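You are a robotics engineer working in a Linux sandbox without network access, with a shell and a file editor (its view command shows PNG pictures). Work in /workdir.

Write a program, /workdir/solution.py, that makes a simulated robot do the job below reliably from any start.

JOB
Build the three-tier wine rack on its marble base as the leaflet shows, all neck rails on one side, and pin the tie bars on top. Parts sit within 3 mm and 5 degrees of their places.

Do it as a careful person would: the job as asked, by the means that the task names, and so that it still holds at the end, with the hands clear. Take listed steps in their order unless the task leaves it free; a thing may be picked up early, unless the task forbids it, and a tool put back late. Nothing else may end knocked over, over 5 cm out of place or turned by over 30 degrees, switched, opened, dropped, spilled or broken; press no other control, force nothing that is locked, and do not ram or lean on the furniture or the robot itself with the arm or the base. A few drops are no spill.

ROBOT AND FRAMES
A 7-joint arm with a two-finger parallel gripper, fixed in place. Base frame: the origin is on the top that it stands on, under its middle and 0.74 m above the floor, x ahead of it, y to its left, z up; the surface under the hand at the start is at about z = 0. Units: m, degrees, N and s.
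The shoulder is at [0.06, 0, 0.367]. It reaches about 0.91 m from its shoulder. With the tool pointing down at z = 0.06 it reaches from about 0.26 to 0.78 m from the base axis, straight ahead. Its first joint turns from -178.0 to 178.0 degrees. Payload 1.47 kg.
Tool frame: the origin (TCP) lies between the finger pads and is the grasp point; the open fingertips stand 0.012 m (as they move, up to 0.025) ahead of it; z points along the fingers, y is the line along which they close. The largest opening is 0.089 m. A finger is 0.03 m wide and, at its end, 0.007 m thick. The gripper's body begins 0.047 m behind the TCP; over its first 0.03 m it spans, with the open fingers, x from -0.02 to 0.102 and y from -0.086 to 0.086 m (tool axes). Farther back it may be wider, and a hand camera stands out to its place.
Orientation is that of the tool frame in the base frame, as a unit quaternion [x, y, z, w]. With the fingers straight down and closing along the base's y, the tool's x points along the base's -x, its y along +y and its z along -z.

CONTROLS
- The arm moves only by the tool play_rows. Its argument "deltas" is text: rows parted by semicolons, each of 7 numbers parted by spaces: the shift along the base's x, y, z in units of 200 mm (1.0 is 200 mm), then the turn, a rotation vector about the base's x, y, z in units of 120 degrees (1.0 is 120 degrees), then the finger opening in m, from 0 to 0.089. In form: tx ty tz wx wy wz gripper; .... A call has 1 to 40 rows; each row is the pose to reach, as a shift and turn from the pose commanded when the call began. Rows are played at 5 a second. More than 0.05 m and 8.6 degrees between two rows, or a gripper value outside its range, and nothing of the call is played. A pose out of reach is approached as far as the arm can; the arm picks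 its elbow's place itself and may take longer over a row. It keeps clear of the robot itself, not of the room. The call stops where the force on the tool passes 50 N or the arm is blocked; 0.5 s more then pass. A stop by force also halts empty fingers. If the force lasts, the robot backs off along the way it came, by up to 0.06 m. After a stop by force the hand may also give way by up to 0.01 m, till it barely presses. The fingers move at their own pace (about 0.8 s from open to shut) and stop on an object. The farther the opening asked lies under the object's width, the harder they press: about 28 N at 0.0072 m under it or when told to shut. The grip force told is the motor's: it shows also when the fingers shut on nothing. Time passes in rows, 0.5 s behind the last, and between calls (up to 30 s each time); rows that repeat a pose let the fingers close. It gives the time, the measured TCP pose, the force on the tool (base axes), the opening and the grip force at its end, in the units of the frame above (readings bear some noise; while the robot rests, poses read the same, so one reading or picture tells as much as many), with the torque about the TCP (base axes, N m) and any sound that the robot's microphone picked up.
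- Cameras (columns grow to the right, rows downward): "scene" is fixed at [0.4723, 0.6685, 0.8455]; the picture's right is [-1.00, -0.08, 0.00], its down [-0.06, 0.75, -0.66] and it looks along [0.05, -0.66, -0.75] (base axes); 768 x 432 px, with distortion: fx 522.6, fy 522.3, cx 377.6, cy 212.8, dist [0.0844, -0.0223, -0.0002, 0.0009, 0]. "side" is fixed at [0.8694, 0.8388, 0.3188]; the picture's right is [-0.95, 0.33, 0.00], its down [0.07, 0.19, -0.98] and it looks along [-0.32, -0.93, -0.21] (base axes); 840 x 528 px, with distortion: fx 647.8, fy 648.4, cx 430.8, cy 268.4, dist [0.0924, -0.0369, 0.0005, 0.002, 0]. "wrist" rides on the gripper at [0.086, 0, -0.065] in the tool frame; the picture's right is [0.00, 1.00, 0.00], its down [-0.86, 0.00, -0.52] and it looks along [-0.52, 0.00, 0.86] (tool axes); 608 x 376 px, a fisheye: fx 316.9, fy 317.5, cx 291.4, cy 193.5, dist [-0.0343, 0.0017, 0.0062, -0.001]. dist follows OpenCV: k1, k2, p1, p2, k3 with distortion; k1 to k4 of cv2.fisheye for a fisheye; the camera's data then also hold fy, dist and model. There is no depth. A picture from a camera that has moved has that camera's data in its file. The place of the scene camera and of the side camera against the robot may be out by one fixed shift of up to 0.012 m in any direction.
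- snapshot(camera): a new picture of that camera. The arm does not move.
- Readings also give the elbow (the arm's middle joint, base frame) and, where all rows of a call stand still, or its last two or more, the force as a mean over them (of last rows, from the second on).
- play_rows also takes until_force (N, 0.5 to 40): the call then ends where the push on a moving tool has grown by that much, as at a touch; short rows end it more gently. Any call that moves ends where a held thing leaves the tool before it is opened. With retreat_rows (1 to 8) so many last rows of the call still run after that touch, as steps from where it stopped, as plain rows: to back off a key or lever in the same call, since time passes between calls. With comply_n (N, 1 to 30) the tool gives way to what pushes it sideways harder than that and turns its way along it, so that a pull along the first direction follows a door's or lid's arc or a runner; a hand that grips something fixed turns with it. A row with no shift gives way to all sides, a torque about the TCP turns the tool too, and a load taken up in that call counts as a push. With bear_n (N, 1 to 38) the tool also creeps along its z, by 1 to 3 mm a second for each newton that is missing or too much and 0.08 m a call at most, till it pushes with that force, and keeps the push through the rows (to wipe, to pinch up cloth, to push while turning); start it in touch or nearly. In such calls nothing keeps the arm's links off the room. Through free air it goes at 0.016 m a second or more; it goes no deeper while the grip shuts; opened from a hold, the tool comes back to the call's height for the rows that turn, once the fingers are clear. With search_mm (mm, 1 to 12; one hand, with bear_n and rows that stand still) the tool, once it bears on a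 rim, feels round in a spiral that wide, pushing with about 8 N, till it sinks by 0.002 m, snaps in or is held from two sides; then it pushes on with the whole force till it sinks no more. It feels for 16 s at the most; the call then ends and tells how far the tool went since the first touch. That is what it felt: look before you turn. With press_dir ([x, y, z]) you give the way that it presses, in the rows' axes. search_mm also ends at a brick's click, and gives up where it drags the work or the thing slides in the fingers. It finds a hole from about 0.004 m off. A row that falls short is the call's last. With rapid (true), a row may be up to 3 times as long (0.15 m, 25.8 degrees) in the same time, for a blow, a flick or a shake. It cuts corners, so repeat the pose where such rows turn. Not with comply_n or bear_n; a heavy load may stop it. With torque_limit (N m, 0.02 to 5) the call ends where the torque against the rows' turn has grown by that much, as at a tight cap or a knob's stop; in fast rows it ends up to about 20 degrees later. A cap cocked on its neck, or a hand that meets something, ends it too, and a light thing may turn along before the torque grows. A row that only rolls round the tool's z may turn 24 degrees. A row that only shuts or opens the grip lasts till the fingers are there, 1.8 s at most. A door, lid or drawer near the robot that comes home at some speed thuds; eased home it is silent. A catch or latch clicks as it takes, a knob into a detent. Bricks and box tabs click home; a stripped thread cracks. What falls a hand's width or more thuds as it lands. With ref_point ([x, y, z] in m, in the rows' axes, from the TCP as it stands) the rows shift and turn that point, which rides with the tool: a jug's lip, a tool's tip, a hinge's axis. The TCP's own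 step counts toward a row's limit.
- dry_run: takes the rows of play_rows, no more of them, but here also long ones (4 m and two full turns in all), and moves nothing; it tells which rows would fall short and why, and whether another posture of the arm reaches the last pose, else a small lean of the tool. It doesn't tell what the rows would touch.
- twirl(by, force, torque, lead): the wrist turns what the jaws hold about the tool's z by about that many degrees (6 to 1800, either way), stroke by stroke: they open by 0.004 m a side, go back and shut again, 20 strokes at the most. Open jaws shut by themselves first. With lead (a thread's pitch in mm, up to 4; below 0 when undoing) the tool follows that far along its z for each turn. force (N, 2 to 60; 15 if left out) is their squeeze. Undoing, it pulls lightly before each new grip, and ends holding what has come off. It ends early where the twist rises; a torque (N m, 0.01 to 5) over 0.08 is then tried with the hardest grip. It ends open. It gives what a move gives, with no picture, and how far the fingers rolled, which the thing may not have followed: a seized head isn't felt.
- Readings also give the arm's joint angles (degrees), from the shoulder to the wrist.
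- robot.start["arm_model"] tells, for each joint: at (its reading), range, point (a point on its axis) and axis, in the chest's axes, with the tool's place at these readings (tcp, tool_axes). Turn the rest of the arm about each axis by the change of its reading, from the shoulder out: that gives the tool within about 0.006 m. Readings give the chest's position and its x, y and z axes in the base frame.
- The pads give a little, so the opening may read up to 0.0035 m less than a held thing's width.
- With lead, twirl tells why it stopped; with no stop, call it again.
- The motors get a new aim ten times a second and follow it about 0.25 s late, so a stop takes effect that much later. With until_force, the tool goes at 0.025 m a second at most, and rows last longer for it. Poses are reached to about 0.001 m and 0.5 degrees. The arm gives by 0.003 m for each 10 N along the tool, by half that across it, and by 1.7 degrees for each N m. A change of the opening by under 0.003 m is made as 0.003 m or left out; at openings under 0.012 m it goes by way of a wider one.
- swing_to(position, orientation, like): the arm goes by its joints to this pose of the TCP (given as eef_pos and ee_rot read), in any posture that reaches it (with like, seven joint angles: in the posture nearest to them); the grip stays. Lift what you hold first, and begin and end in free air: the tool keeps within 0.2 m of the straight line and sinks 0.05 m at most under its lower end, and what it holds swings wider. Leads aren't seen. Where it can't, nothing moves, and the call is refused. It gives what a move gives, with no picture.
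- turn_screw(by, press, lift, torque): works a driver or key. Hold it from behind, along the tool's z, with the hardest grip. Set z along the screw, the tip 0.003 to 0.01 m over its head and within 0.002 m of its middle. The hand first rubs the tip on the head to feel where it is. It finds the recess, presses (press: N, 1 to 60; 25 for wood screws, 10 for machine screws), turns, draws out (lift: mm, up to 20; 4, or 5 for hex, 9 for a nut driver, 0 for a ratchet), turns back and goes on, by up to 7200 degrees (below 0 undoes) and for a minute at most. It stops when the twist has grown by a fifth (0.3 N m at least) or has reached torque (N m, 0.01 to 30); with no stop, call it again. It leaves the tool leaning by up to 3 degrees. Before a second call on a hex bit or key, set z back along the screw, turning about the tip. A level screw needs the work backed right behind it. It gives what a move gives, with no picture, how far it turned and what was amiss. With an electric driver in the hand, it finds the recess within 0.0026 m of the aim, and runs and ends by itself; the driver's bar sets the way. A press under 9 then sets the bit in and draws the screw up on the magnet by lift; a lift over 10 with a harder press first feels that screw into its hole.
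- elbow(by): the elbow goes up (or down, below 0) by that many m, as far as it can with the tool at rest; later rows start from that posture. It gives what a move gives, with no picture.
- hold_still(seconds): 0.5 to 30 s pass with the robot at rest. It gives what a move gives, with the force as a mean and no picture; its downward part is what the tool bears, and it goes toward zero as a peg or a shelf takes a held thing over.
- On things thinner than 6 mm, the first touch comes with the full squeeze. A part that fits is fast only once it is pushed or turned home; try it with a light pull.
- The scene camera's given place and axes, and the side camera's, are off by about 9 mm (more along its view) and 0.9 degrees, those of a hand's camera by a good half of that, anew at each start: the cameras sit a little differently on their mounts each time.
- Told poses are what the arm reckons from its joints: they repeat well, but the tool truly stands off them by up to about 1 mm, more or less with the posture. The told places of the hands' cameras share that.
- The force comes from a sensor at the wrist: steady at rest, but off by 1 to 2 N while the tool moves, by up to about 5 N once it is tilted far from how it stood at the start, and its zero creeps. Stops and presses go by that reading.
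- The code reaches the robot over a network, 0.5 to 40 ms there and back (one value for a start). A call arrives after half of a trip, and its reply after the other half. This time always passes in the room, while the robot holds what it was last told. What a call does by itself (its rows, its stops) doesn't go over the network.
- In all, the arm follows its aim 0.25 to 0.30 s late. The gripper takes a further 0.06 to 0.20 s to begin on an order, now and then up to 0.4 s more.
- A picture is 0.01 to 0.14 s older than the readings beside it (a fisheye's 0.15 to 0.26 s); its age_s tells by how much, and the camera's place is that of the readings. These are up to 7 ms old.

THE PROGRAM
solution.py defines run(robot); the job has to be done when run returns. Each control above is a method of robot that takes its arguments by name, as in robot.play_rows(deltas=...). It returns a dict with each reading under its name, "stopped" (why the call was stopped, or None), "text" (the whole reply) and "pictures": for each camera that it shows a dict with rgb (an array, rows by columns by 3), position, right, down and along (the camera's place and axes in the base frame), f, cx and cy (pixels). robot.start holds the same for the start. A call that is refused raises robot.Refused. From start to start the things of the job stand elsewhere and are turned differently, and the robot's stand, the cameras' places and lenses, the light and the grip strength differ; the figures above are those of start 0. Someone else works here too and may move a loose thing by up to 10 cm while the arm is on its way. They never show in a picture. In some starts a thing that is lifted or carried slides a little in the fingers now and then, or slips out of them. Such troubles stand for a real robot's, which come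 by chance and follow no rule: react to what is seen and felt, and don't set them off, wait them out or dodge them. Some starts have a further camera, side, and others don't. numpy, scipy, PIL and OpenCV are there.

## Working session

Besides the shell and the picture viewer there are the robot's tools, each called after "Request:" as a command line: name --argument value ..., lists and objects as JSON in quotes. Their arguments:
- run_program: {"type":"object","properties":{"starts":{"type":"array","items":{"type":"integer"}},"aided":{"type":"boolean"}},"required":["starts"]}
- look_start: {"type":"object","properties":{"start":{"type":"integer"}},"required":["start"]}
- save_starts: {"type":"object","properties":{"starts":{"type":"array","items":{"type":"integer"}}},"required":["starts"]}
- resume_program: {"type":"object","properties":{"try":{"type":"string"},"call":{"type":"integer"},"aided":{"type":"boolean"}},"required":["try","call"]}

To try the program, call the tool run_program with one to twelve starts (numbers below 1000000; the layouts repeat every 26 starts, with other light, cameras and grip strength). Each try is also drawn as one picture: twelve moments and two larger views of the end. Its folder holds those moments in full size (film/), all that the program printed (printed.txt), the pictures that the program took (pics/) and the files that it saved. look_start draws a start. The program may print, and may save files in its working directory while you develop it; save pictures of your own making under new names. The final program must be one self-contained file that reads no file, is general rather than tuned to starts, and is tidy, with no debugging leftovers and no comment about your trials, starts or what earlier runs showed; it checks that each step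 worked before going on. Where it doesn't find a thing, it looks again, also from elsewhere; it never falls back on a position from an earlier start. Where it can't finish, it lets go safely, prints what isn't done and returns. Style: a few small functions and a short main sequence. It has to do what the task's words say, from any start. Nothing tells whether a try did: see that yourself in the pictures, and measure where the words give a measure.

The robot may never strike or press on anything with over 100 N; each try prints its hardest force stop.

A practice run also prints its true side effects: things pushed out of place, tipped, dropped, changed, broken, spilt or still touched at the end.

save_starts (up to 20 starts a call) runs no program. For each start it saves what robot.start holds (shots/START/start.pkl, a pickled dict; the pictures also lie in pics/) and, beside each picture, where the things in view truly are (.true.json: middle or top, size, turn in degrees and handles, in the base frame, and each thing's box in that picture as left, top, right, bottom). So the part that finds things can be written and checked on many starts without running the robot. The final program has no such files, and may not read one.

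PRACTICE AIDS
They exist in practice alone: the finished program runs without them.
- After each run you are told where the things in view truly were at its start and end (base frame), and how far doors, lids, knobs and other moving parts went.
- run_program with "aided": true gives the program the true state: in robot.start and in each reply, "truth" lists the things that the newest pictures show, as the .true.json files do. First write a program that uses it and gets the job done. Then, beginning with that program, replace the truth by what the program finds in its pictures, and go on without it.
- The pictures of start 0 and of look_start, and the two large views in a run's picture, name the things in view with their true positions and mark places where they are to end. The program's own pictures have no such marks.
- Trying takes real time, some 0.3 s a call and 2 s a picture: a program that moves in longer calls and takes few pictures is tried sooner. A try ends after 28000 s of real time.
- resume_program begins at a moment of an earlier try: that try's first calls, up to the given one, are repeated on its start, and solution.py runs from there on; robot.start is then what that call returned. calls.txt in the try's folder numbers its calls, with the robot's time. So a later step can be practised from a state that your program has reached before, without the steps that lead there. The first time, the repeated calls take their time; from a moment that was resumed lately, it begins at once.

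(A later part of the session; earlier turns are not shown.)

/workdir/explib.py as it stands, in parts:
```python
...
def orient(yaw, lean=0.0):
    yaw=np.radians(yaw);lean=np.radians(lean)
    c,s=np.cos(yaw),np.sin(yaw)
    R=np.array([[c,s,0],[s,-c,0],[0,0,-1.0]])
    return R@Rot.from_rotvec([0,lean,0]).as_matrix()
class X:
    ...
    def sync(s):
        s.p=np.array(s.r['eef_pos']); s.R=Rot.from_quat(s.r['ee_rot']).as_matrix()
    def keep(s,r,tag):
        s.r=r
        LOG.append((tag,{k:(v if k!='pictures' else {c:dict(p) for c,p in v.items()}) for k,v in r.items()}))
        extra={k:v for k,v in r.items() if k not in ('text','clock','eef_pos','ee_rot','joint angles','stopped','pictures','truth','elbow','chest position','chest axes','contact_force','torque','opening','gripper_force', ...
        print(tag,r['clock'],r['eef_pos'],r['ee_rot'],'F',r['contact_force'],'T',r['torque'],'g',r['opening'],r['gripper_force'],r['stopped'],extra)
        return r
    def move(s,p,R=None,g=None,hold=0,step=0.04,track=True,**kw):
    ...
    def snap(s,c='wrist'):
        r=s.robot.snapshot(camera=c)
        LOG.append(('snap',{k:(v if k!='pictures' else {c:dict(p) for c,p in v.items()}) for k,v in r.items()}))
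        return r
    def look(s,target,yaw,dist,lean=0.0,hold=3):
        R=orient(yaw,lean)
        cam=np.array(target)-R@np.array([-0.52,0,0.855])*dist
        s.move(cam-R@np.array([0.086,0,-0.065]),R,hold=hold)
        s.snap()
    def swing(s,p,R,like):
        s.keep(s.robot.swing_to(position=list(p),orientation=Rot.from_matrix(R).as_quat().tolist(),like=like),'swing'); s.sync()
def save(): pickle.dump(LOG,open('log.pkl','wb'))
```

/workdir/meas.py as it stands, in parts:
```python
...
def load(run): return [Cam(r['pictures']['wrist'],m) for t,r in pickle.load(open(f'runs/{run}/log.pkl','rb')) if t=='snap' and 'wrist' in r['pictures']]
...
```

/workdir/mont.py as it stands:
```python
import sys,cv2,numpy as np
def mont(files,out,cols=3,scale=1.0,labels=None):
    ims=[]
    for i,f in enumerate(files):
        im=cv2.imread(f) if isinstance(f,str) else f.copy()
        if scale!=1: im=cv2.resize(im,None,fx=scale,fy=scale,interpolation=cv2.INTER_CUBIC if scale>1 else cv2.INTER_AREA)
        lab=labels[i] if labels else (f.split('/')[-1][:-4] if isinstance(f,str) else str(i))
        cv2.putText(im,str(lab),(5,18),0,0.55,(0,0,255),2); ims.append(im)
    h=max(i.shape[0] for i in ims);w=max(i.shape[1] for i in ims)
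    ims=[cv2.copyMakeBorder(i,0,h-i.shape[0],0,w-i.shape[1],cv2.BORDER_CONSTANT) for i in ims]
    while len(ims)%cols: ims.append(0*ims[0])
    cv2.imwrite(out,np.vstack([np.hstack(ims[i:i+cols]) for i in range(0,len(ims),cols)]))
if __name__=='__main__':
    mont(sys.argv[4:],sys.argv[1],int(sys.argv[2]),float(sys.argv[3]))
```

View /workdir/v/a.png

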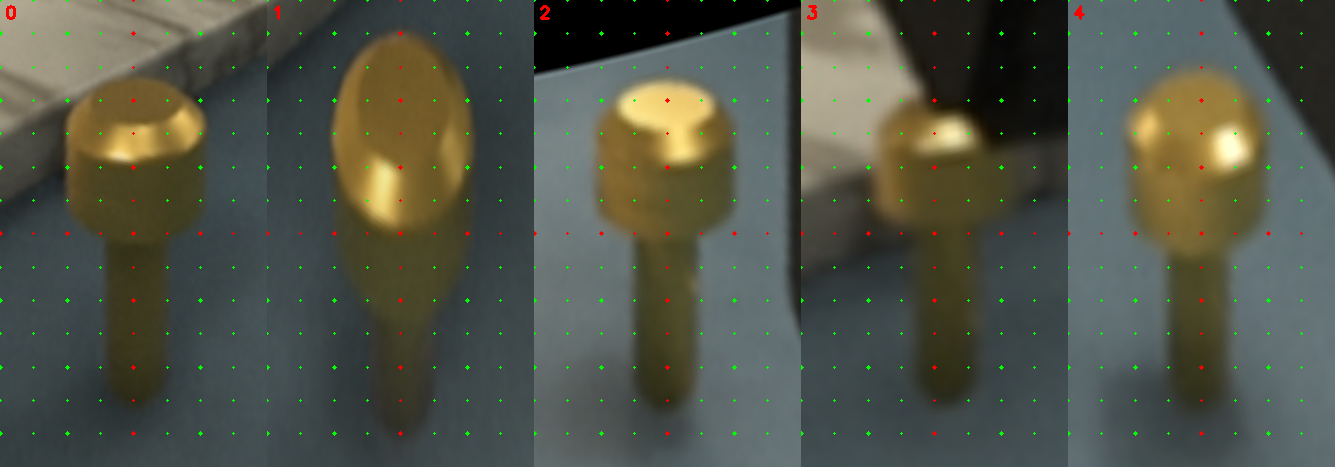

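View /workdir/v/b.png

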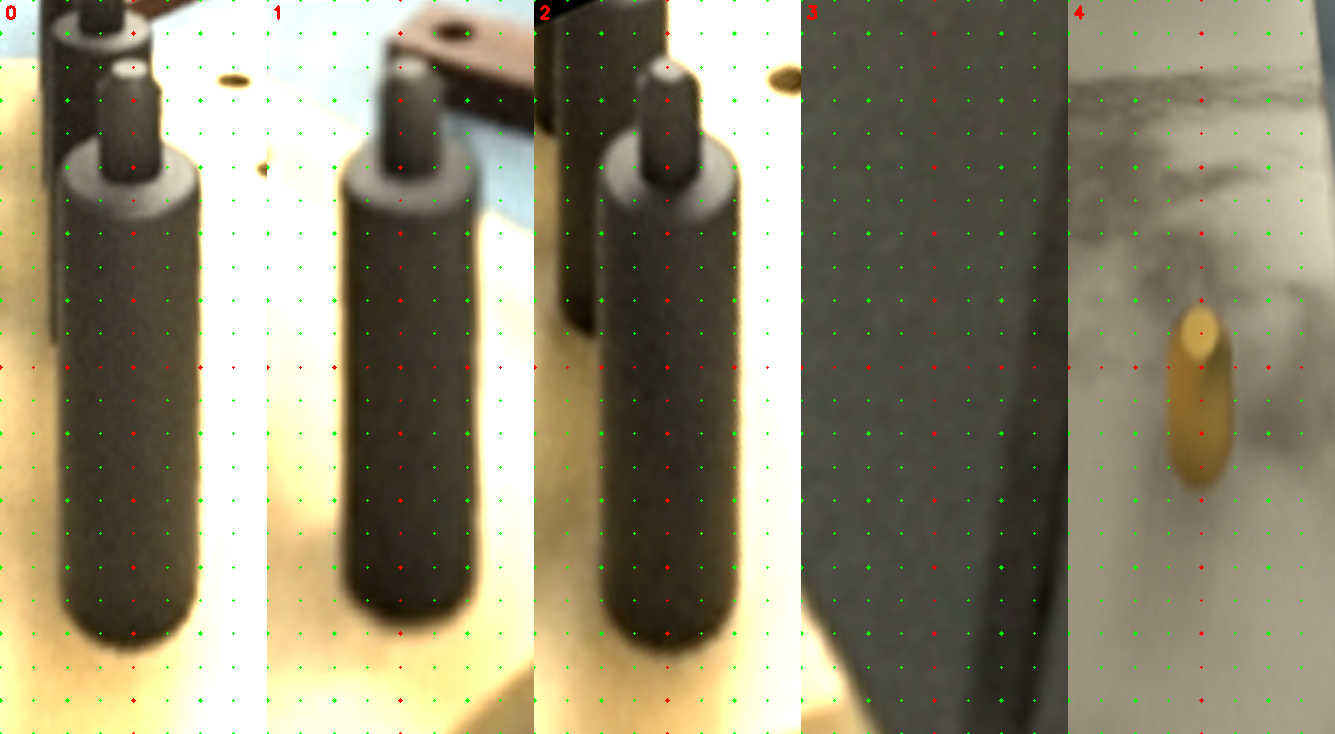

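```bash
cd /workdir && cat explib.py > solution.py; cat >> solution.py <<'E'
def U(d): a=np.radians(d);return np.array([np.cos(a),np.sin(a),0])
Z=np.array([0,0,1.])
def run(robot):
    x=X(robot)
    def fine(p,R,n=2):
        for i in range(n):
            e=np.array(p)-x.r['eef_pos']; w=(Rot.from_matrix(R)*Rot.from_quat(x.r['ee_rot']).inv())
            x.move(x.p+e,w.as_matrix()@x.R,hold=2)
            print('   fine',np.round((np.array(x.r['eef_pos'])-p)*1000,2),np.round(np.degrees((Rot.from_quat(x.r['ee_rot'])*Rot.from_matrix(R).inv()).as_rotvec()),2))
    def pick(p,yaw,op,g):
        print('== pick',p)
        R=orient(yaw)
        x.move(np.r_[x.p[:2],0.22])
        x.move(np.r_[p[:2],0.22],R,g=op)
        x.move(p+Z*0.06,hold=2); x.snap()
        fine(p+Z*0.06,R)
        x.move(x.p-Z*0.06,hold=1,step=0.015); x.snap()
        x.move(x.p,g=g,hold=1); x.snap()
        x.move(x.p+Z*0.03,step=0.01,hold=2); x.snap()
        x.move(np.r_[x.p[:2],0.22],hold=2); x.snap(); x.snap('side')
    def place(p,yaw,op,over=0.025,force=8):
        print('== place',p)
        R=orient(yaw)
        x.move(np.r_[p[:2],0.22],R)
        x.move(p+Z*over,hold=2)
        fine(p+Z*over,R,1); x.snap()
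        x.move(x.p-Z*(over+0.006),until_force=force,step=0.004)
        x.keep(robot.hold_still(seconds=0.5),'still'); x.snap(); x.snap('side')
        x.sync()
        x.move(x.p,g=op,hold=1)
        x.move(x.p+Z*0.05,hold=2,step=0.015); x.snap()
    x.swing([0.45,0,0.3],orient(0),[0,-10,0,120,0,60,0])
    B=np.array([0.4626,-0.0023,0]);by=41.3
    pick(np.array([0.4418,0.2669,0.036]),23.7,0.04,0.0)
    place(B+U(by+90)*0.055+Z*0.056,by,0.036)
    pick(np.array([0.6485,-0.2402,0.036]),-62,0.04,0.0)
    place(B-U(by+90)*0.055+U(by)*0.002+Z*0.056,by,0.036)
    H=np.array([0.33,-0.235,0])+U(42)*(-0.0015)
    pick(H+U(42)*0.078+U(-48)*(-0.002)+Z*0.085,42,0.036,0.0)
    place(B+U(by+90)*0.055+U(by)*0.102+Z*0.123,by,0.036)
    pick(H+U(42)*0.078+U(-48)*(0.050)+Z*0.085,42,0.036,0.0)
    place(B+U(by+90)*0.055-U(by)*0.102+U(by)*0.002+Z*0.123,by,0.036,force=15)
    pick(np.array([0.3721,0.0838,0.050]),-49,0.04,0.0)
    place(B-U(by+90)*0.055+U(by)*0.102+Z*0.082,by,0.036,over=0.035)
    x.move(np.r_[x.p[:2],0.22])
    x.look([0.46,0,0.08],41,0.3,15)
    x.look([0.46,0,0.08],-49,0.25,0)
    save()
E
```

```text
(no output)
```

Request:
run_program --starts '[0]' --aided true

```text
start 0: the program ran to its end; ended at 138 s after 136 calls; force stops 0; side effects: none; picture: runs/005_start0/film.png
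truly, at the start (base frame, m): marble base middle [0.462, -0.002, 0.018], turned -139.0 degrees; neck rail middle [0.441, 0.267, 0.02], turned 24.0 degrees; belly rail middle [0.746, 0.135, 0.02], turned -156.0 degrees; rack post middle [0.384, -0.182, 0.053], turned -138.0 degrees; rack post middle [0.346, -0.217, 0.053], turned -138.0 degrees; rack post middle [0.307, -0.252, 0.053], turned -138.0 degrees; rack post middle [0.269, -0.287, 0.053], turned -138.0 degrees; neck rail middle [0.637, 0.244, 0.02], turned -120.0 degrees; belly rail middle [0.757, 0.026, 0.02], turned 49.0 degrees; rack post middle [0.419, -0.221, 0.053], turned -138.0 degrees; rack post middle [0.381, -0.255, 0.053], turned -138.0 degrees; rack post middle [0.342, -0.29, 0.053], turned -138.0 degrees; rack post middle [0.303, -0.325, 0.053], turned -138.0 degrees; neck rail middle [0.683, 0.184, 0.02], turned -138.0 degrees; belly rail middle [0.648, -0.24, 0.02], turned 118.0 degrees; tie bar middle [0.14, -0.335, 0.007], turned 174.0 degrees
truly, at the end (base frame, m): marble base middle [0.462, -0.002, 0.018], turned -139.0 degrees; neck rail middle [0.426, 0.039, 0.04], turned 41.0 degrees; belly rail middle [0.746, 0.135, 0.02], turned -156.0 degrees; rack post middle [0.554, 0.035, 0.031], turned -48.0 degrees; rack post middle [0.346, -0.217, 0.053], turned -138.0 degrees; rack post middle [0.307, -0.252, 0.053], turned -138.0 degrees; rack post middle [0.269, -0.287, 0.053], turned -138.0 degrees; neck rail middle [0.637, 0.244, 0.02], turned -120.0 degrees; belly rail middle [0.757, 0.026, 0.02], turned 49.0 degrees; rack post middle [0.35, -0.028, 0.091], turned -129.0 degrees; rack post middle [0.381, -0.255, 0.053], turned -138.0 degrees; rack post middle [0.342, -0.29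, 0.053], turned -138.0 degrees; rack post middle [0.303, -0.325, 0.053], turned -138.0 degrees; neck rail middle [0.683, 0.184, 0.02], turned -138.0 degrees; belly rail middle [0.498, -0.044, 0.04], turned -139.0 degrees; tie bar middle [0.14, -0.335, 0.007], turned 174.0 degrees
the tool; the commanded pose is now the measured one {'mean force': [-0.7, 0.02, 0.76], 'heard': 'thud', 'stopped in row 6': 'the held thing left the tool; the commanded pose is now the measured one'}
   err [-0.2  0.7  0.5] [0.05 0.1  0.12]
== place [0.57552903 0.02370064 0.082     ]
move 122.1 [0.5757, 0.0241, 0.2202] [0.936, 0.351, -0.002, -0.002] F [-0.2, 0.3, 0.1] T [-0.05, -0.04, 0.0] g 0.0 23.1 None {}
   err [0.17 0.4  0.2 ] [ 0.13  0.3  -0.19]
move 123.6 [0.5754, 0.0245, 0.1175] [0.937, 0.35, -0.002, -0.002] F [0.0, 0.2, 0.2] T [-0.02, 0.0, 0.0] g 0.0 22.3 None {'mean force': [0.2, 0.12, -0.14]}
   err [-0.13  0.8   0.5 ] [ 0.13  0.3  -0.34]
move 124.8 [0.5751, 0.0233, 0.1175] [0.934, 0.357, 0.002, 0.004] F [0.1, 0.2, 0.2] T [-0.03, 0.03, 0.01] g 0.0 22.9 None {'mean force': [0.13, 0.2, 0.26]}
   err [-0.56  0.4   1.  ] [-0.21 -0.08  0.2 ]
   fine [-0.43 -0.4   0.5 ] [-0.35 -0.38  0.54]
move 127.4 [0.5755, 0.0233, 0.0847] [0.934, 0.357, 0.001, 0.003] F [-0.4, 0.0, 1.0] T [0.0, 0.02, 0.01] g 0.0 23.0 stopped in row 11: the force on the tool changed by as much as was asked; the commanded pose now lies on the row's line, as far along as the tool got {'stopped in row 11': "the force on the tool changed by as much as was asked; the commanded pose now lies on the row's line, as far along as the tool got"}
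   err [-0.16  0.4   9.2 ] [-0.15  0.07  0.2 ]
still 128.4 [0.5755, 0.0233, 0.0847] [0.934, 0.357, 0.002, 0.004] F [0.0, 0.1, 0.5] T [0.0, 0.02, 0.0] g 0.0 22.5 None {'mean force': [-0.11, 0.09, 0.68]}
move 129.8 [0.5755, 0.0233, 0.0846] [0.934, 0.357, 0.002, 0.004] F [0.1, 0.1, 0.4] T [-0.02, 0.01, 0.0] g 0.036 0.1 None {'mean force': [-0.03, -0.02, 0.71]}
   err [ 0.   0.  -0.1] [ 0.  0. -0.]
move 131.5 [0.5754, 0.0233, 0.1345] [0.934, 0.357, 0.002, 0.004] F [-0.1, 0.2, 0.0] T [-0.02, -0.01, -0.01] g 0.036 0.1 None {'mean force': [-0.08, 0.14, 0.14]}
   err [-0.1  0.  -0.2] [ 0.  0. -0.]
move 132.7 [0.5751, 0.0232, 0.2193] [0.934, 0.357, 0.002, 0.003] F [0.0, 0.2, 0.0] T [-0.02, 0.02, 0.0] g 0.036 0.0 None {}
   err [-0.4 -0.1 -0.7] [0.11 0.04 0.  ]
move 134.6 [0.4743, 0.0125, 0.2828] [0.93, 0.345, 0.122, -0.05] F [0.1, 0.1, 0.2] T [0.01, 0.03, 0.0] g 0.036 0.0 None {'mean force': [-0.32, 0.27, 0.36]}
   err [ 0.68  0.66 -0.29] [ 0.47  0.23 -0.23]
move 138.2 [0.4887, -0.0331, 0.2288] [0.909, -0.416, 0.001, -0.004] F [0.0, 0.1, 0.1] T [-0.02, 0.0, 0.0] g 0.036 0.0 None {'mean force': [-0.05, 0.09, 0.07]}
   err [-0.17  0.11  0.05] [ 0.37 -0.29 -0.18]
```

```bash
cd /workdir && python3 - <<'E'
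import re
for l in open('runs/005_start0/printed.txt'):
    l=l.rstrip()
    if l.startswith('   err'): continue
    l=re.sub(r"'stopped in row.*","",l); l=re.sub(r"\[[-0-9., ]*\] F","F",l); l=l.replace('the force on the tool changed by as much as was asked; the commanded pose now lies on the row\'s line, as far along as the tool got','FORCE').replace("'mean force': ",'').replace(' None','')
    if 'g 0.0 ' in l or 'g 0.04 ' in l or 'g 0.036 ' in l:
        if 'stopped' not in l: continue
    print(l[:200])
E
```

```text
swing 3.6 [0.4502, 0.0004, 0.2999] F [-0.1, 0.1, 0.1] T [-0.02, -0.01, 0.0] g 0.0888 0.1 {}
== pick [0.4418 0.2669 0.036 ]
move 4.5 [0.4496, 0.0003, 0.2203] F [0.0, 0.3, 0.1] T [-0.06, 0.0, 0.0] g 0.0888 0.0 {}
   fine [ 0.2  0.5 -0.9] [-0.29 -0.29 -0.16]
   fine [-0.4 -0.3  0.4] [0.22 0.05 0.09]
move 13.8 [0.4415, 0.2666, 0.036] F [0.1, 0.4, 0.6] T [-0.15, 0.16, 0.01] g 0.0221 27.4 {[-0.07, 0.42, 0.28]}
move 15.6 [0.4411, 0.2664, 0.0665] F [-0.2, 0.1, -1.2] T [-0.02, -0.03, 0.0] g 0.0221 27.9 {[-0.19, 0.01, -1.21]}
move 17.4 [0.4414, 0.2665, 0.2203] F [0.0, 0.2, -1.3] T [-0.04, 0.0, 0.0] g 0.0221 27.8 {[-0.37, -0.07, -0.77]}
== place [0.42629991 0.03901953 0.056     ]
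move 19.3 [0.4259, 0.0382, 0.2195] F [0.0, 0.3, -1.2] T [-0.05, 0.0, -0.01] g 0.0221 28.1 {}
move 21.0 [0.4258, 0.0387, 0.081] F [-0.1, 0.3, -1.0] T [-0.06, -0.02, -0.01] g 0.0221 27.7 {[0.32, 0.22, -1.44]}
move 22.2 [0.4266, 0.0384, 0.0812] F [-0.2, 0.2, -1.1] T [-0.04, -0.03, -0.01] g 0.0221 28.0 {[-0.11, 0.27, -1.07]}
   fine [ 0.3  -0.62  0.2 ] [ 0.21  0.08 -0.19]
move 24.5 [0.4264, 0.0392, 0.056] F [-1.7, 0.2, 3.2] T [-0.15, 0.08, -0.03] g 0.0221 28.1 stopped in row 8: FORCE {
still 25.5 [0.4263, 0.0392, 0.056] F [-0.4, 0.8, 1.0] T [-0.14, 0.09, -0.03] g 0.0221 27.8 {[-0.31, 0.48, 0.26]}
move 26.7 [0.4263, 0.0393, 0.0559] F [-0.1, 0.4, 0.1] T [-0.06, -0.01, 0.01] g 0.0365 0.1 {[-0.18, 0.36, 0.09]}
move 28.4 [0.4267, 0.0392, 0.1062] F [-0.1, 0.3, -0.2] T [-0.05, 0.0, 0.0] g 0.0365 0.1 {[-0.21, 0.16, 0.02]}
== pick [ 0.6485 -0.2402  0.036 ]
move 29.6 [0.4262, 0.0391, 0.22] F [0.2, 0.2, -0.3] T [-0.03, 0.03, 0.01] g 0.0365 0.0 {}
move 32.7 [0.6492, -0.2401, 0.2191] F [0.1, 0.3, 0.1] T [-0.05, 0.0, 0.0] g 0.0403 0.1 {}
move 34.4 [0.6492, -0.2401, 0.096] F [-0.2, 0.1, 0.0] T [-0.01, -0.02, -0.01] g 0.0403 0.1 {[0.02, 0.1, -0.14]}
move 35.6 [0.6481, -0.2406, 0.096] F [0.0, 0.2, 0.2] T [-0.03, 0.0, -0.01] g 0.0403 0.1 {[0.03, 0.15, 0.16]}
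   fine [-0.4 -0.4  0. ] [-0.14  0.22  0.15]
move 36.7 [0.6487, -0.2405, 0.0959] F [0.0, 0.2, 0.0] T [-0.03, 0.0, 0.0] g 0.0403 0.1 {[-0.04, 0.24, 0.1]}
   fine [ 0.2 -0.3 -0.1] [ 0.39 -0.24 -0.42]
move 38.5 [0.6484, -0.2401, 0.0357] F [-0.2, 0.1, 0.2] T [0.0, -0.02, 0.0] g 0.0403 0.2 {}
move 39.8 [0.6484, -0.2401, 0.0358] F [-0.1, 0.2, 0.3] T [-0.02, 0.0, 0.01] g 0.0221 27.9 {[-0.22, 0.21, 0.3]}
move 41.6 [0.6481, -0.2399, 0.066] F [0.1, 0.3, -1.1] T [-0.05, 0.01, -0.01] g 0.0221 28.1 {[-0.09, 0.25, -0.98]}
move 43.3 [0.6485, -0.2402, 0.2201] F [-0.1, 0.2, -0.9] T [-0.04, -0.01, 0.0] g 0.0221 27.6 {[-0.28, 0.24, -0.49]}
== place [ 0.50040262 -0.04229952  0.056     ]
move 46.5 [0.4998, -0.0422, 0.2195] F [-0.1, 0.0, -0.7] T [0.0, -0.01, 0.01] g 0.0221 27.8 {}
move 48.2 [0.5002, -0.0425, 0.0806] F [-0.1, 0.2, -0.9] T [-0.04, -0.01, 0.0] g 0.0221 28.2 {[0.19, 0.15, -1.17]}
move 49.4 [0.501, -0.0425, 0.081] F [0.0, 0.3, -0.8] T [-0.05, 0.0, 0.0] g 0.0221 26.9 {[-0.09, 0.35, -0.77]}
   fine [ 0.6 -0.2  0. ] [ 0.13  0.3  -0.08]
move 51.0 [0.5003, -0.0435, 0.0686] F [-0.7, -0.1, 0.2] T [-0.05, 0.04, 0.0] g 0.0221 27.1 stopped in row 6: FORCE {
still 52.0 [0.5006, -0.0431, 0.0692] F [-1.9, -1.4, -0.2] T [-0.05, 0.03, 0.02] g 0.0221 27.7 {[-1.57, -1.09, -0.13]}
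move 53.4 [0.5012, -0.0422, 0.0688] F [-0.1, 0.3, 0.2] T [-0.05, -0.02, 0.0] g 0.0355 0.0 {[-0.55, -0.09, 0.23]}
move 55.2 [0.5009, -0.042, 0.119] F [-0.2, 0.0, 0.0] T [-0.01, -0.03, -0.01] g 0.0355 0.1 {[-0.25, 0.08, 0.23]}
== pick [ 0.38551232 -0.18232522  0.085     ]
move 56.3 [0.5008, -0.0424, 0.2196] F [-0.3, 0.2, 0.1] T [-0.03, -0.03, -0.01] g 0.0355 0.0 {}
move 57.9 [0.3854, -0.1819, 0.2198] F [0.1, 0.2, 0.2] T [-0.03, 0.02, 0.01] g 0.0355 0.1 {}
move 59.2 [0.3857, -0.1818, 0.1448] F [-0.1, 0.2, 0.2] T [-0.03, -0.03, 0.0] g 0.0355 0.0 {[0.2, 0.14, -0.33]}
move 60.4 [0.3856, -0.1817, 0.1447] F [-0.3, 0.3, 0.1] T [-0.04, -0.03, 0.0] g 0.0355 0.0 {[-0.21, 0.26, 0.19]}
   fine [ 0.09  0.63 -0.3 ] [-0.02 -0.25  0.31]
move 61.5 [0.3859, -0.1827, 0.1447] F [0.1, 0.2, 0.2] T [-0.02, 0.01, 0.01] g 0.0355 0.1 {[0.02, 0.22, 0.17]}
   fine [ 0.39 -0.37 -0.3 ] [ 0.02  0.26 -0.16]
move 63.2 [0.385, -0.1824, 0.0849] F [-0.1, 0.1, 0.3] T [-0.02, -0.01, 0.01] g 0.0355 0.0 {}
move 64.6 [0.385, -0.1824, 0.0849] F [-0.1, 0.1, 0.5] T [-0.03, -0.03, 0.0] g 0.0221 28.1 {[-0.12, 0.09, 0.51]}
move 66.3 [0.3852, -0.1827, 0.1153] F [-0.2, 0.1, -0.1] T [-0.01, -0.02, 0.0] g 0.0221 27.9 {[-0.16, 0.23, -0.03]}
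move 67.9 [0.3854, -0.1826, 0.2201] F [-0.1, 0.3, 0.0] T [-0.05, -0.01, 0.01] g 0.0221 28.3 {[-0.51, 0.4, 0.37]}
== place [0.50292885 0.1063397  0.123     ]
move 70.1 [0.503, 0.1064, 0.2197] F [0.1, 0.1, 0.3] T [0.0, 0.0, 0.0] g 0.0 22.5 stopped in row 8: the held thing left the tool; the commanded pose is now the measured one {'heard': 'thud', 
   fine [ 0.37  0.16 -0.1 ] [-0.17 -0.19 -0.08]
== pick [ 0.42030711 -0.22096875  0.085     ]
   fine [0.29 0.27 1.  ] [ 0.04 -0.11  0.2 ]
   fine [ 0.09  0.37 -0.4 ] [ 0.04 -0.11  0.2 ]
move 90.6 [0.4197, -0.2209, 0.0845] F [0.0, 0.1, 0.6] T [-0.04, -0.01, 0.0] g 0.0221 27.7 {[0.03, 0.08, 0.49]}
move 92.3 [0.4202, -0.2208, 0.1139] F [-0.1, 0.1, 0.0] T [-0.01, -0.01, 0.0] g 0.0221 27.8 {[-0.15, 0.2, 0.0]}
move 93.8 [0.4198, -0.2209, 0.2201] F [-0.1, 0.2, 0.0] T [-0.02, -0.01, 0.0] g 0.0221 28.1 {[-0.32, 0.37, 0.26]}
== place [ 0.35117349 -0.02698064  0.123     ]
move 95.8 [0.3512, -0.0273, 0.2196] F [-0.1, 0.0, 0.0] T [0.0, -0.01, 0.0] g 0.0216 28.0 {}
move 97.1 [0.3512, -0.0274, 0.1477] F [-0.2, 0.1, 0.1] T [-0.01, -0.03, -0.01] g 0.0216 27.5 {[0.24, 0.22, -0.37]}
move 98.2 [0.3513, -0.0274, 0.1478] F [-0.2, 0.1, 0.0] T [-0.01, -0.02, 0.0] g 0.0216 27.8 {[-0.15, 0.18, 0.04]}
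   fine [ 0.13 -0.42 -0.2 ] [ 0.03  0.25 -0.08]
move 100.7 [0.3512, -0.0271, 0.1221] F [-0.8, -0.1, 1.2] T [-0.01, 0.01, 0.0] g 0.0216 27.7 stopped in row 8: FORCE {
still 101.7 [0.3513, -0.0271, 0.1221] F [-1.1, -0.1, 0.6] T [-0.01, 0.05, -0.01] g 0.0216 27.4 {[-0.93, -0.03, 0.71]}
move 103.1 [0.3516, -0.0271, 0.1221] F [0.0, 0.2, 0.2] T [-0.02, 0.0, -0.01] g 0.0355 0.0 {[-0.22, 0.1, 0.24]}
move 104.8 [0.3513, -0.0268, 0.1725] F [-0.2, 0.1, 0.0] T [0.0, -0.02, 0.0] g 0.0355 0.0 {[-0.29, 0.11, 0.18]}
== pick [0.3721 0.0838 0.05  ]
move 105.8 [0.3512, -0.0265, 0.2201] F [-0.1, 0.1, 0.2] T [-0.01, -0.01, -0.01] g 0.0355 0.0 {}
move 108.7 [0.3722, 0.0837, 0.2202] F [0.0, 0.1, 0.5] T [-0.01, 0.0, 0.0] g 0.0397 0.0 {}
move 110.2 [0.3724, 0.0839, 0.1101] F [-0.1, 0.1, 0.2] T [-0.01, -0.02, 0.01] g 0.0397 0.0 {[0.24, 0.18, -0.22]}
move 111.4 [0.3723, 0.0838, 0.1101] F [-0.1, 0.2, 0.3] T [-0.03, -0.03, 0.01] g 0.0397 0.0 {[-0.09, 0.16, 0.36]}
   fine [0.2 0.  0.1] [ 0.    0.   -0.18]
move 112.5 [0.3724, 0.0838, 0.1101] F [-0.1, 0.1, 0.3] T [-0.02, -0.02, 0.02] g 0.0397 0.1 {[-0.09, 0.16, 0.35]}
   fine [0.3 0.  0.1] [ 0.    0.   -0.18]
move 114.2 [0.3715, 0.0838, 0.0497] F [-0.1, 0.1, 0.4] T [-0.01, -0.02, 0.0] g 0.0397 0.1 {}
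move 115.6 [0.3715, 0.0838, 0.0497] F [0.0, 0.1, 0.4] T [0.0, 0.0, 0.0] g 0.0208 27.8 {[-0.02, 0.17, 0.41]}
move 117.4 [0.3716, 0.0839, 0.0796] F [-0.2, 0.1, -0.5] T [-0.01, -0.02, 0.0] g 0.0208 27.1 {[-0.23, 0.13, -0.31]}
move 119.0 [0.3714, 0.0844, 0.2205] F [0.0, -0.1, 0.3] T [0.02, 0.01, 0.01] g 0.0 22.4 stopped in row 6: the held thing left the tool; the commanded pose is now the measured one {[-0.7, 0.02, 0.76], '
== place [0.57552903 0.02370064 0.082     ]
   fine [-0.43 -0.4   0.5 ] [-0.35 -0.38  0.54]
move 127.4 [0.5755, 0.0233, 0.0847] F [-0.4, 0.0, 1.0] T [0.0, 0.02, 0.01] g 0.0 23.0 stopped in row 11: FORCE {
```

View /workdir/runs/005_start0/film.png

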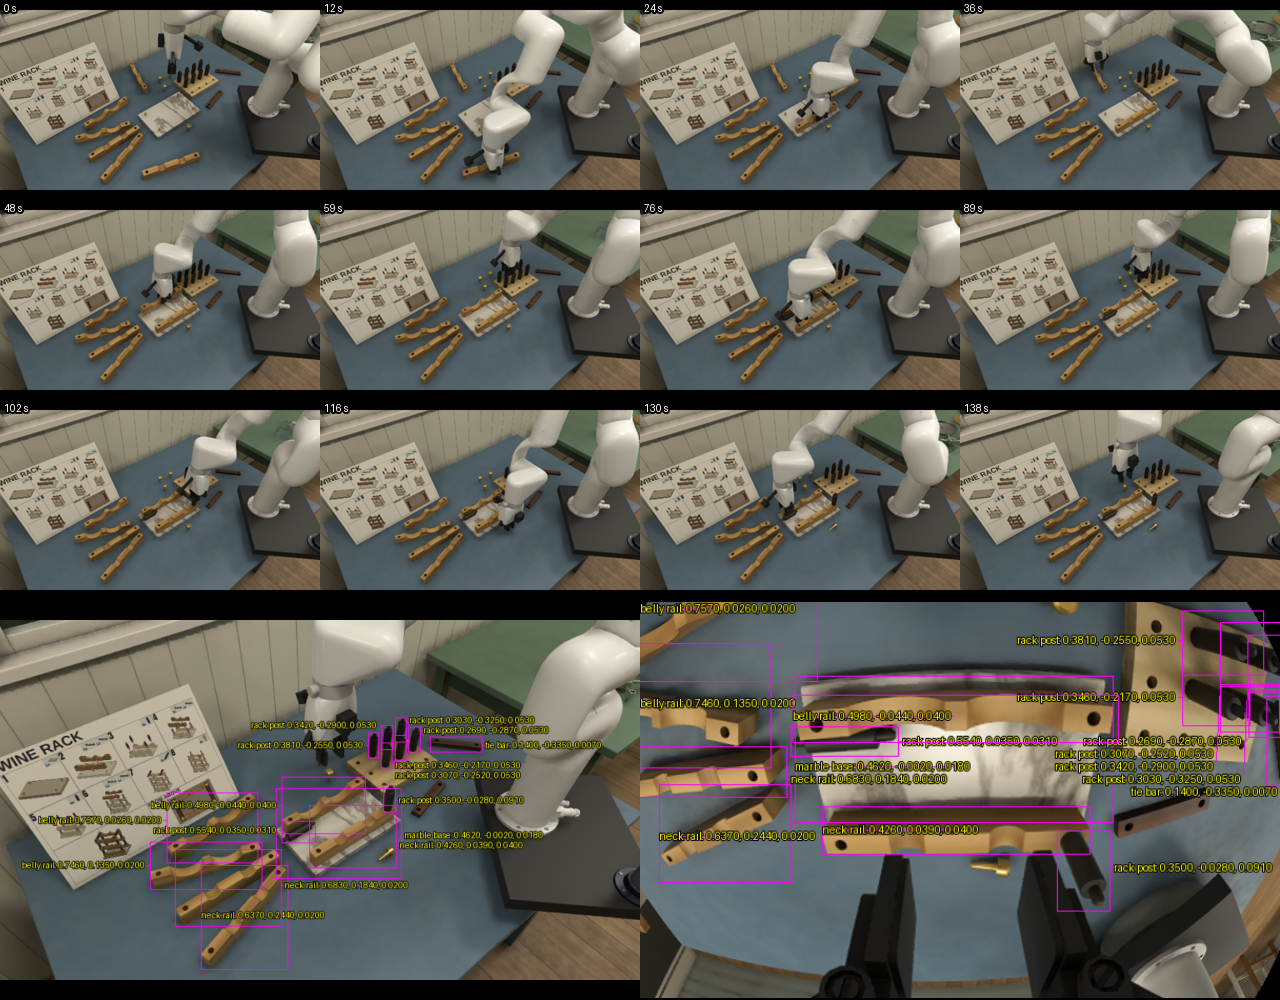

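```bash
cd /workdir && python3 - <<'E'
import pickle,numpy as np
from mont import mont
L=pickle.load(open('runs/005_start0/log.pkl','rb'))
ims=[];lab=[];last=None
for t,r in L:
    if t!='snap': last=r
    elif 'wrist' in r['pictures']:
        ims.append(r['pictures']['wrist']['rgb'][...,::-1]);lab.append('%d t=%.0f z=%.3f'%(len(lab),last['clock'],last['eef_pos'][2]))
print(len(ims))
sel=[0,2,4,5,10,13,16,18,19,20,26,29,30,34,35]
mont([ims[i] for i in sel],'v/a.png',3,0.85,[lab[i] for i in sel])
for t,r in L:
    if t!='snap' and 'truth' in r and 64<r['clock']<104:
        print(r['clock'],r['eef_pos'],[(q['centre'],q['yaw'],q['tilt']) for q in r['truth'] if q['name']=='rack post' and (q['centre'][2]!=0.053)])
E
```

```text
42
64.6 [0.385, -0.1824, 0.0849] []
66.3 [0.3852, -0.1827, 0.1153] [([0.385, -0.183, 0.084], -138.0, 0)]
67.9 [0.3854, -0.1826, 0.2201] [([0.385, -0.183, 0.188], -138.0, 0)]
70.1 [0.503, 0.1064, 0.2197] [([0.553, 0.036, 0.031], 132.0, 90)]
71.4 [0.5023, 0.1065, 0.1478] [([0.554, 0.035, 0.031], -48.0, 90)]
72.5 [0.5033, 0.1065, 0.1479] [([0.554, 0.035, 0.031], -48.0, 90)]
74.7 [0.5034, 0.1065, 0.1169] [([0.554, 0.035, 0.031], -48.0, 90)]
75.7 [0.5034, 0.1065, 0.1172] [([0.554, 0.035, 0.031], -48.0, 90)]
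77.3 [0.5032, 0.1064, 0.1172] [([0.554, 0.035, 0.031], -48.0, 90)]
79.0 [0.5032, 0.106, 0.1669] [([0.554, 0.035, 0.031], -48.0, 90)]
80.0 [0.5027, 0.1057, 0.2197] [([0.554, 0.035, 0.031], -48.0, 90)]
83.1 [0.4203, -0.2208, 0.2195] [([0.554, 0.035, 0.031], -48.0, 90)]
85.2 [0.4204, -0.2215, 0.1444] [([0.554, 0.035, 0.031], -48.0, 90)]
86.3 [0.4206, -0.2207, 0.146] [([0.554, 0.035, 0.031], -48.0, 90)]
87.5 [0.4204, -0.2206, 0.1446] [([0.554, 0.035, 0.031], -48.0, 90)]
89.2 [0.4197, -0.2209, 0.0844] [([0.554, 0.035, 0.031], -48.0, 90)]
90.6 [0.4197, -0.2209, 0.0845] [([0.554, 0.035, 0.031], -48.0, 90)]
92.3 [0.4202, -0.2208, 0.1139] [([0.554, 0.035, 0.031], -48.0, 90), ([0.42, -0.221, 0.082], -138.0, 0)]
93.8 [0.4198, -0.2209, 0.2201] [([0.554, 0.035, 0.031], -48.0, 90), ([0.42, -0.221, 0.188], -138.0, 0)]
95.8 [0.3512, -0.0273, 0.2196] [([0.554, 0.035, 0.031], -48.0, 90), ([0.351, -0.027, 0.189], -129.0, 0)]
97.1 [0.3512, -0.0274, 0.1477] [([0.554, 0.035, 0.031], -48.0, 90), ([0.351, -0.028, 0.116], -129.0, 0)]
98.2 [0.3513, -0.0274, 0.1478] [([0.554, 0.035, 0.031], -48.0, 90), ([0.351, -0.028, 0.117], -129.0, 0)]
100.7 [0.3512, -0.0271, 0.1221] [([0.554, 0.035, 0.031], -48.0, 90), ([0.351, -0.027, 0.091], -129.0, 1)]
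101.7 [0.3513, -0.0271, 0.1221] [([0.554, 0.035, 0.031], -48.0, 90), ([0.351, -0.027, 0.091], -129.0, 1)]
103.1 [0.3516, -0.0271, 0.1221] [([0.554, 0.035, 0.031], -48.0, 90), ([0.35, -0.028, 0.091], -129.0, 0)]
```

View /workdir/v/a.png

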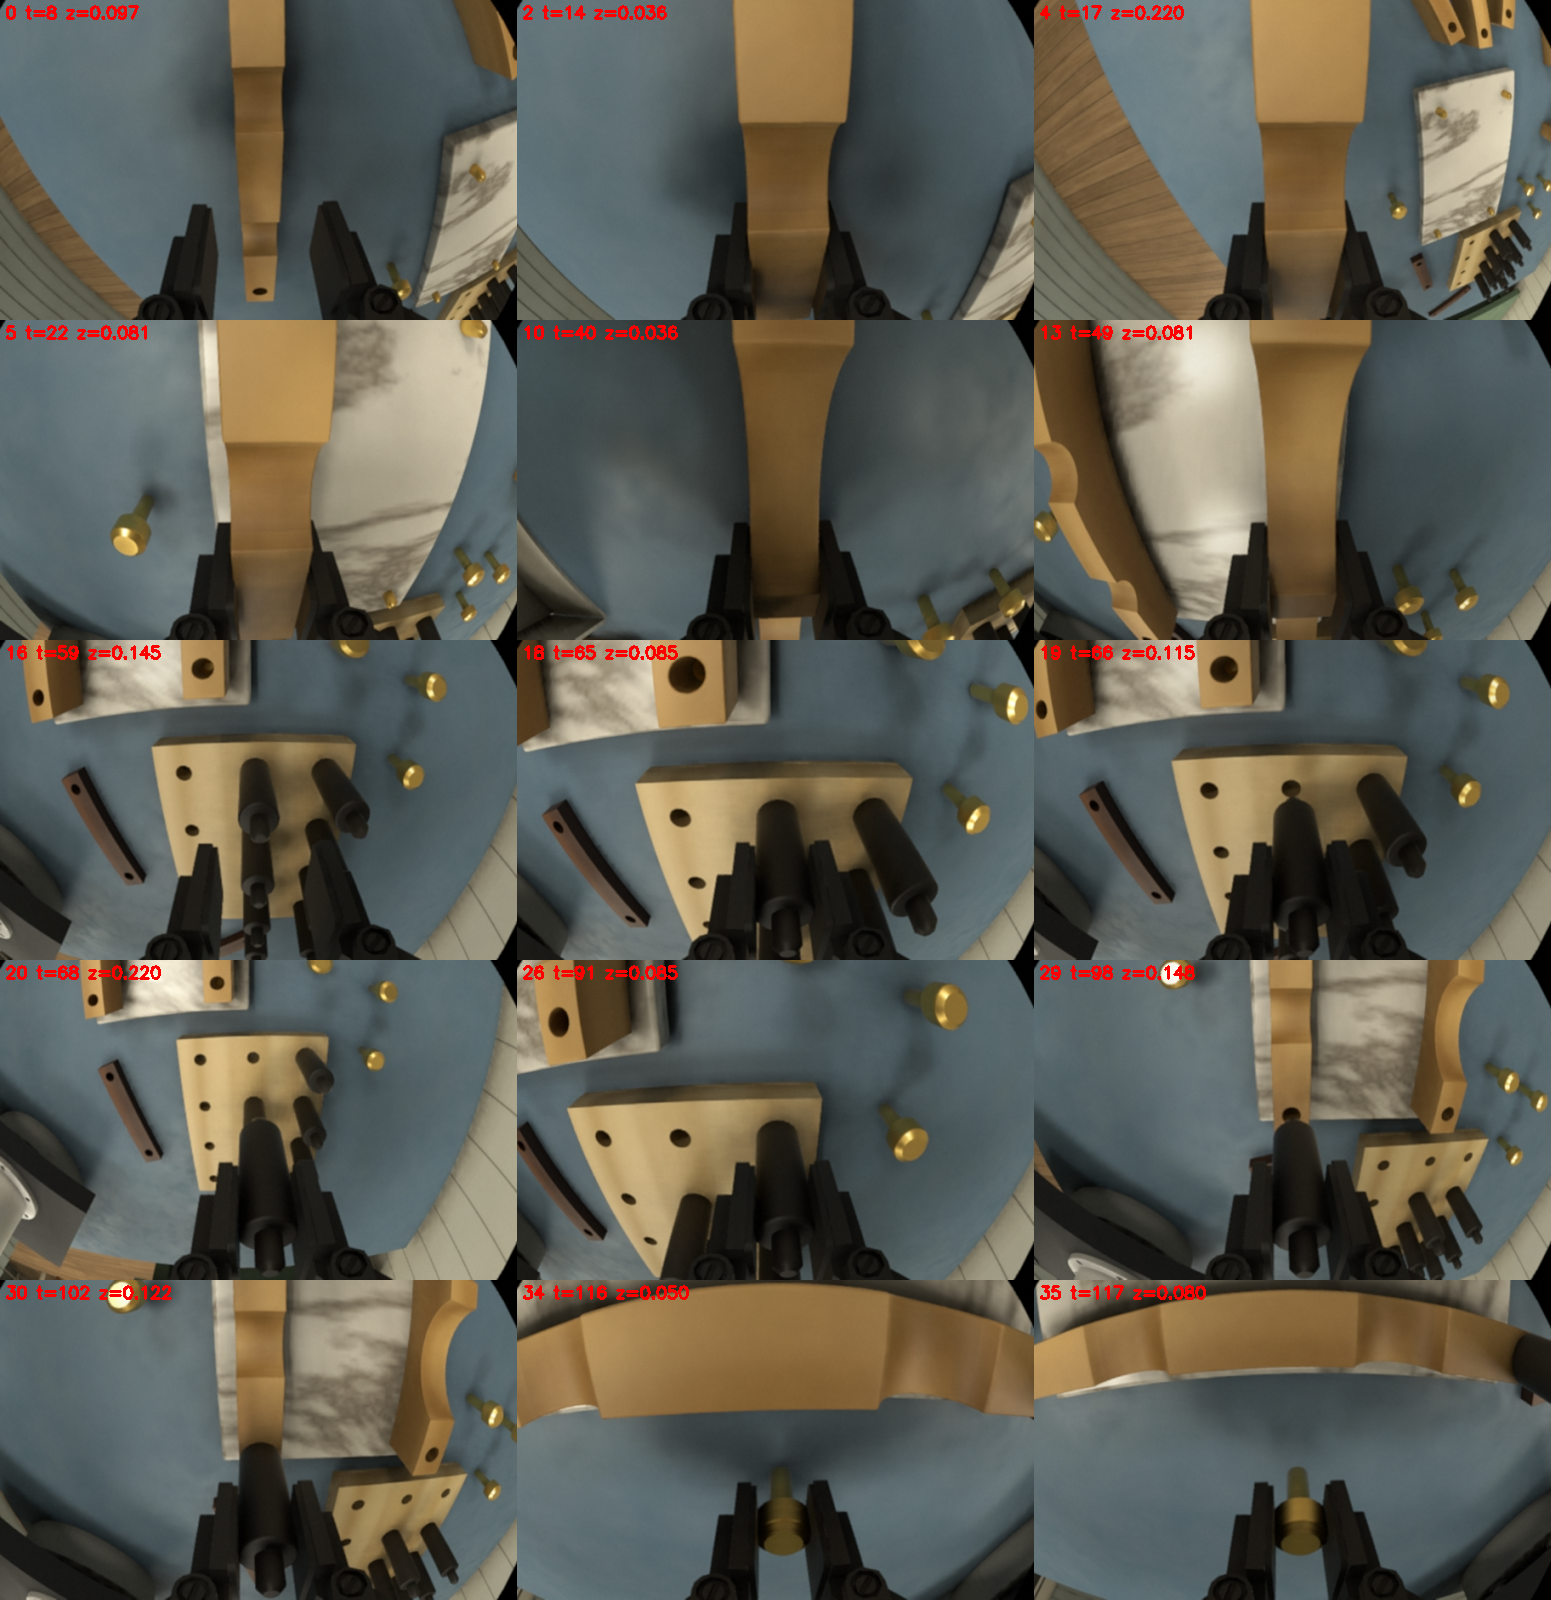

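```bash
cd /workdir && cat explib.py > solution.py; cat >> solution.py <<'E'
Z=np.array([0,0,1.])
import builtins
def run(robot):
    x=X(robot)
    global print
    say=builtins.print
    print=lambda *a:None
    posts=[t for t in robot.start['truth'] if t['name']=='rack post']
    c=np.mean([t['centre'] for t in posts],0); az=np.degrees(np.arctan2(c[1],c[0]-0.06))
    yaw=az+(posts[0]['yaw']-az+45)%90-45
    x.swing([c[0],c[1],0.3],orient(yaw),[az,-10,0,120,0,60,0])
    def state(tag,p):
        r=x.r
        near=min([t for t in r['truth'] if t['name']=='rack post'],key=lambda t:np.linalg.norm(np.array(t['centre'])-r['eef_pos']+Z*0.032))
        say('  ',tag,r['clock'],np.round((np.array(near['centre'])-r['eef_pos'])*1000),near['tilt'],near['yaw'],r['opening'],r['gripper_force'],(r['stopped'] or '')[:40],r.get('heard',''))
        return r['opening']>0.01
    for k,t in enumerate(posts):
        p=np.array(t['centre'])*[1,1,0]+Z*0.085
        g=0.0 if k%2==0 else 0.018
        say('post',k,p,'g',g)
        x.move(p+Z*0.1,orient(yaw),g=0.036)
        x.snap('scene')
        now=min([u for u in x.r['truth'] if u['name']=='rack post'],key=lambda u:np.linalg.norm(np.array(u['centre'])-t['centre']))
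        if np.linalg.norm(np.array(now['centre'])-t['centre'])>0.002: say('moved',now); continue
        x.move(p,hold=1,step=0.03)
        x.move(p,g=g,hold=1)
        a=np.radians(az+35); far=np.array([0.06+0.42*np.cos(a),0.42*np.sin(a),0.22])
        ok=True
        for tag,q in (('lift',p+Z*0.03),('up',p+Z*0.135),('out',far),('back',p+Z*0.135),('down',p+Z*0.025)):
            x.move(q,hold=1)
            if x.r['stopped']: x.sync()
            if not state(tag,q): ok=False;break
        if ok:
            x.snap()
            x.move(p-Z*0.002,until_force=12,step=0.005); state('in',p); x.sync()
            x.move(x.p,g=0.036,hold=1)
        else: x.snap('scene')
        x.move(np.r_[x.p[:2],0.185])
    say([(t['name'],t['centre'],t['tilt']) for t in x.r['truth']])
    save()
E
```

```text
(no output)
```

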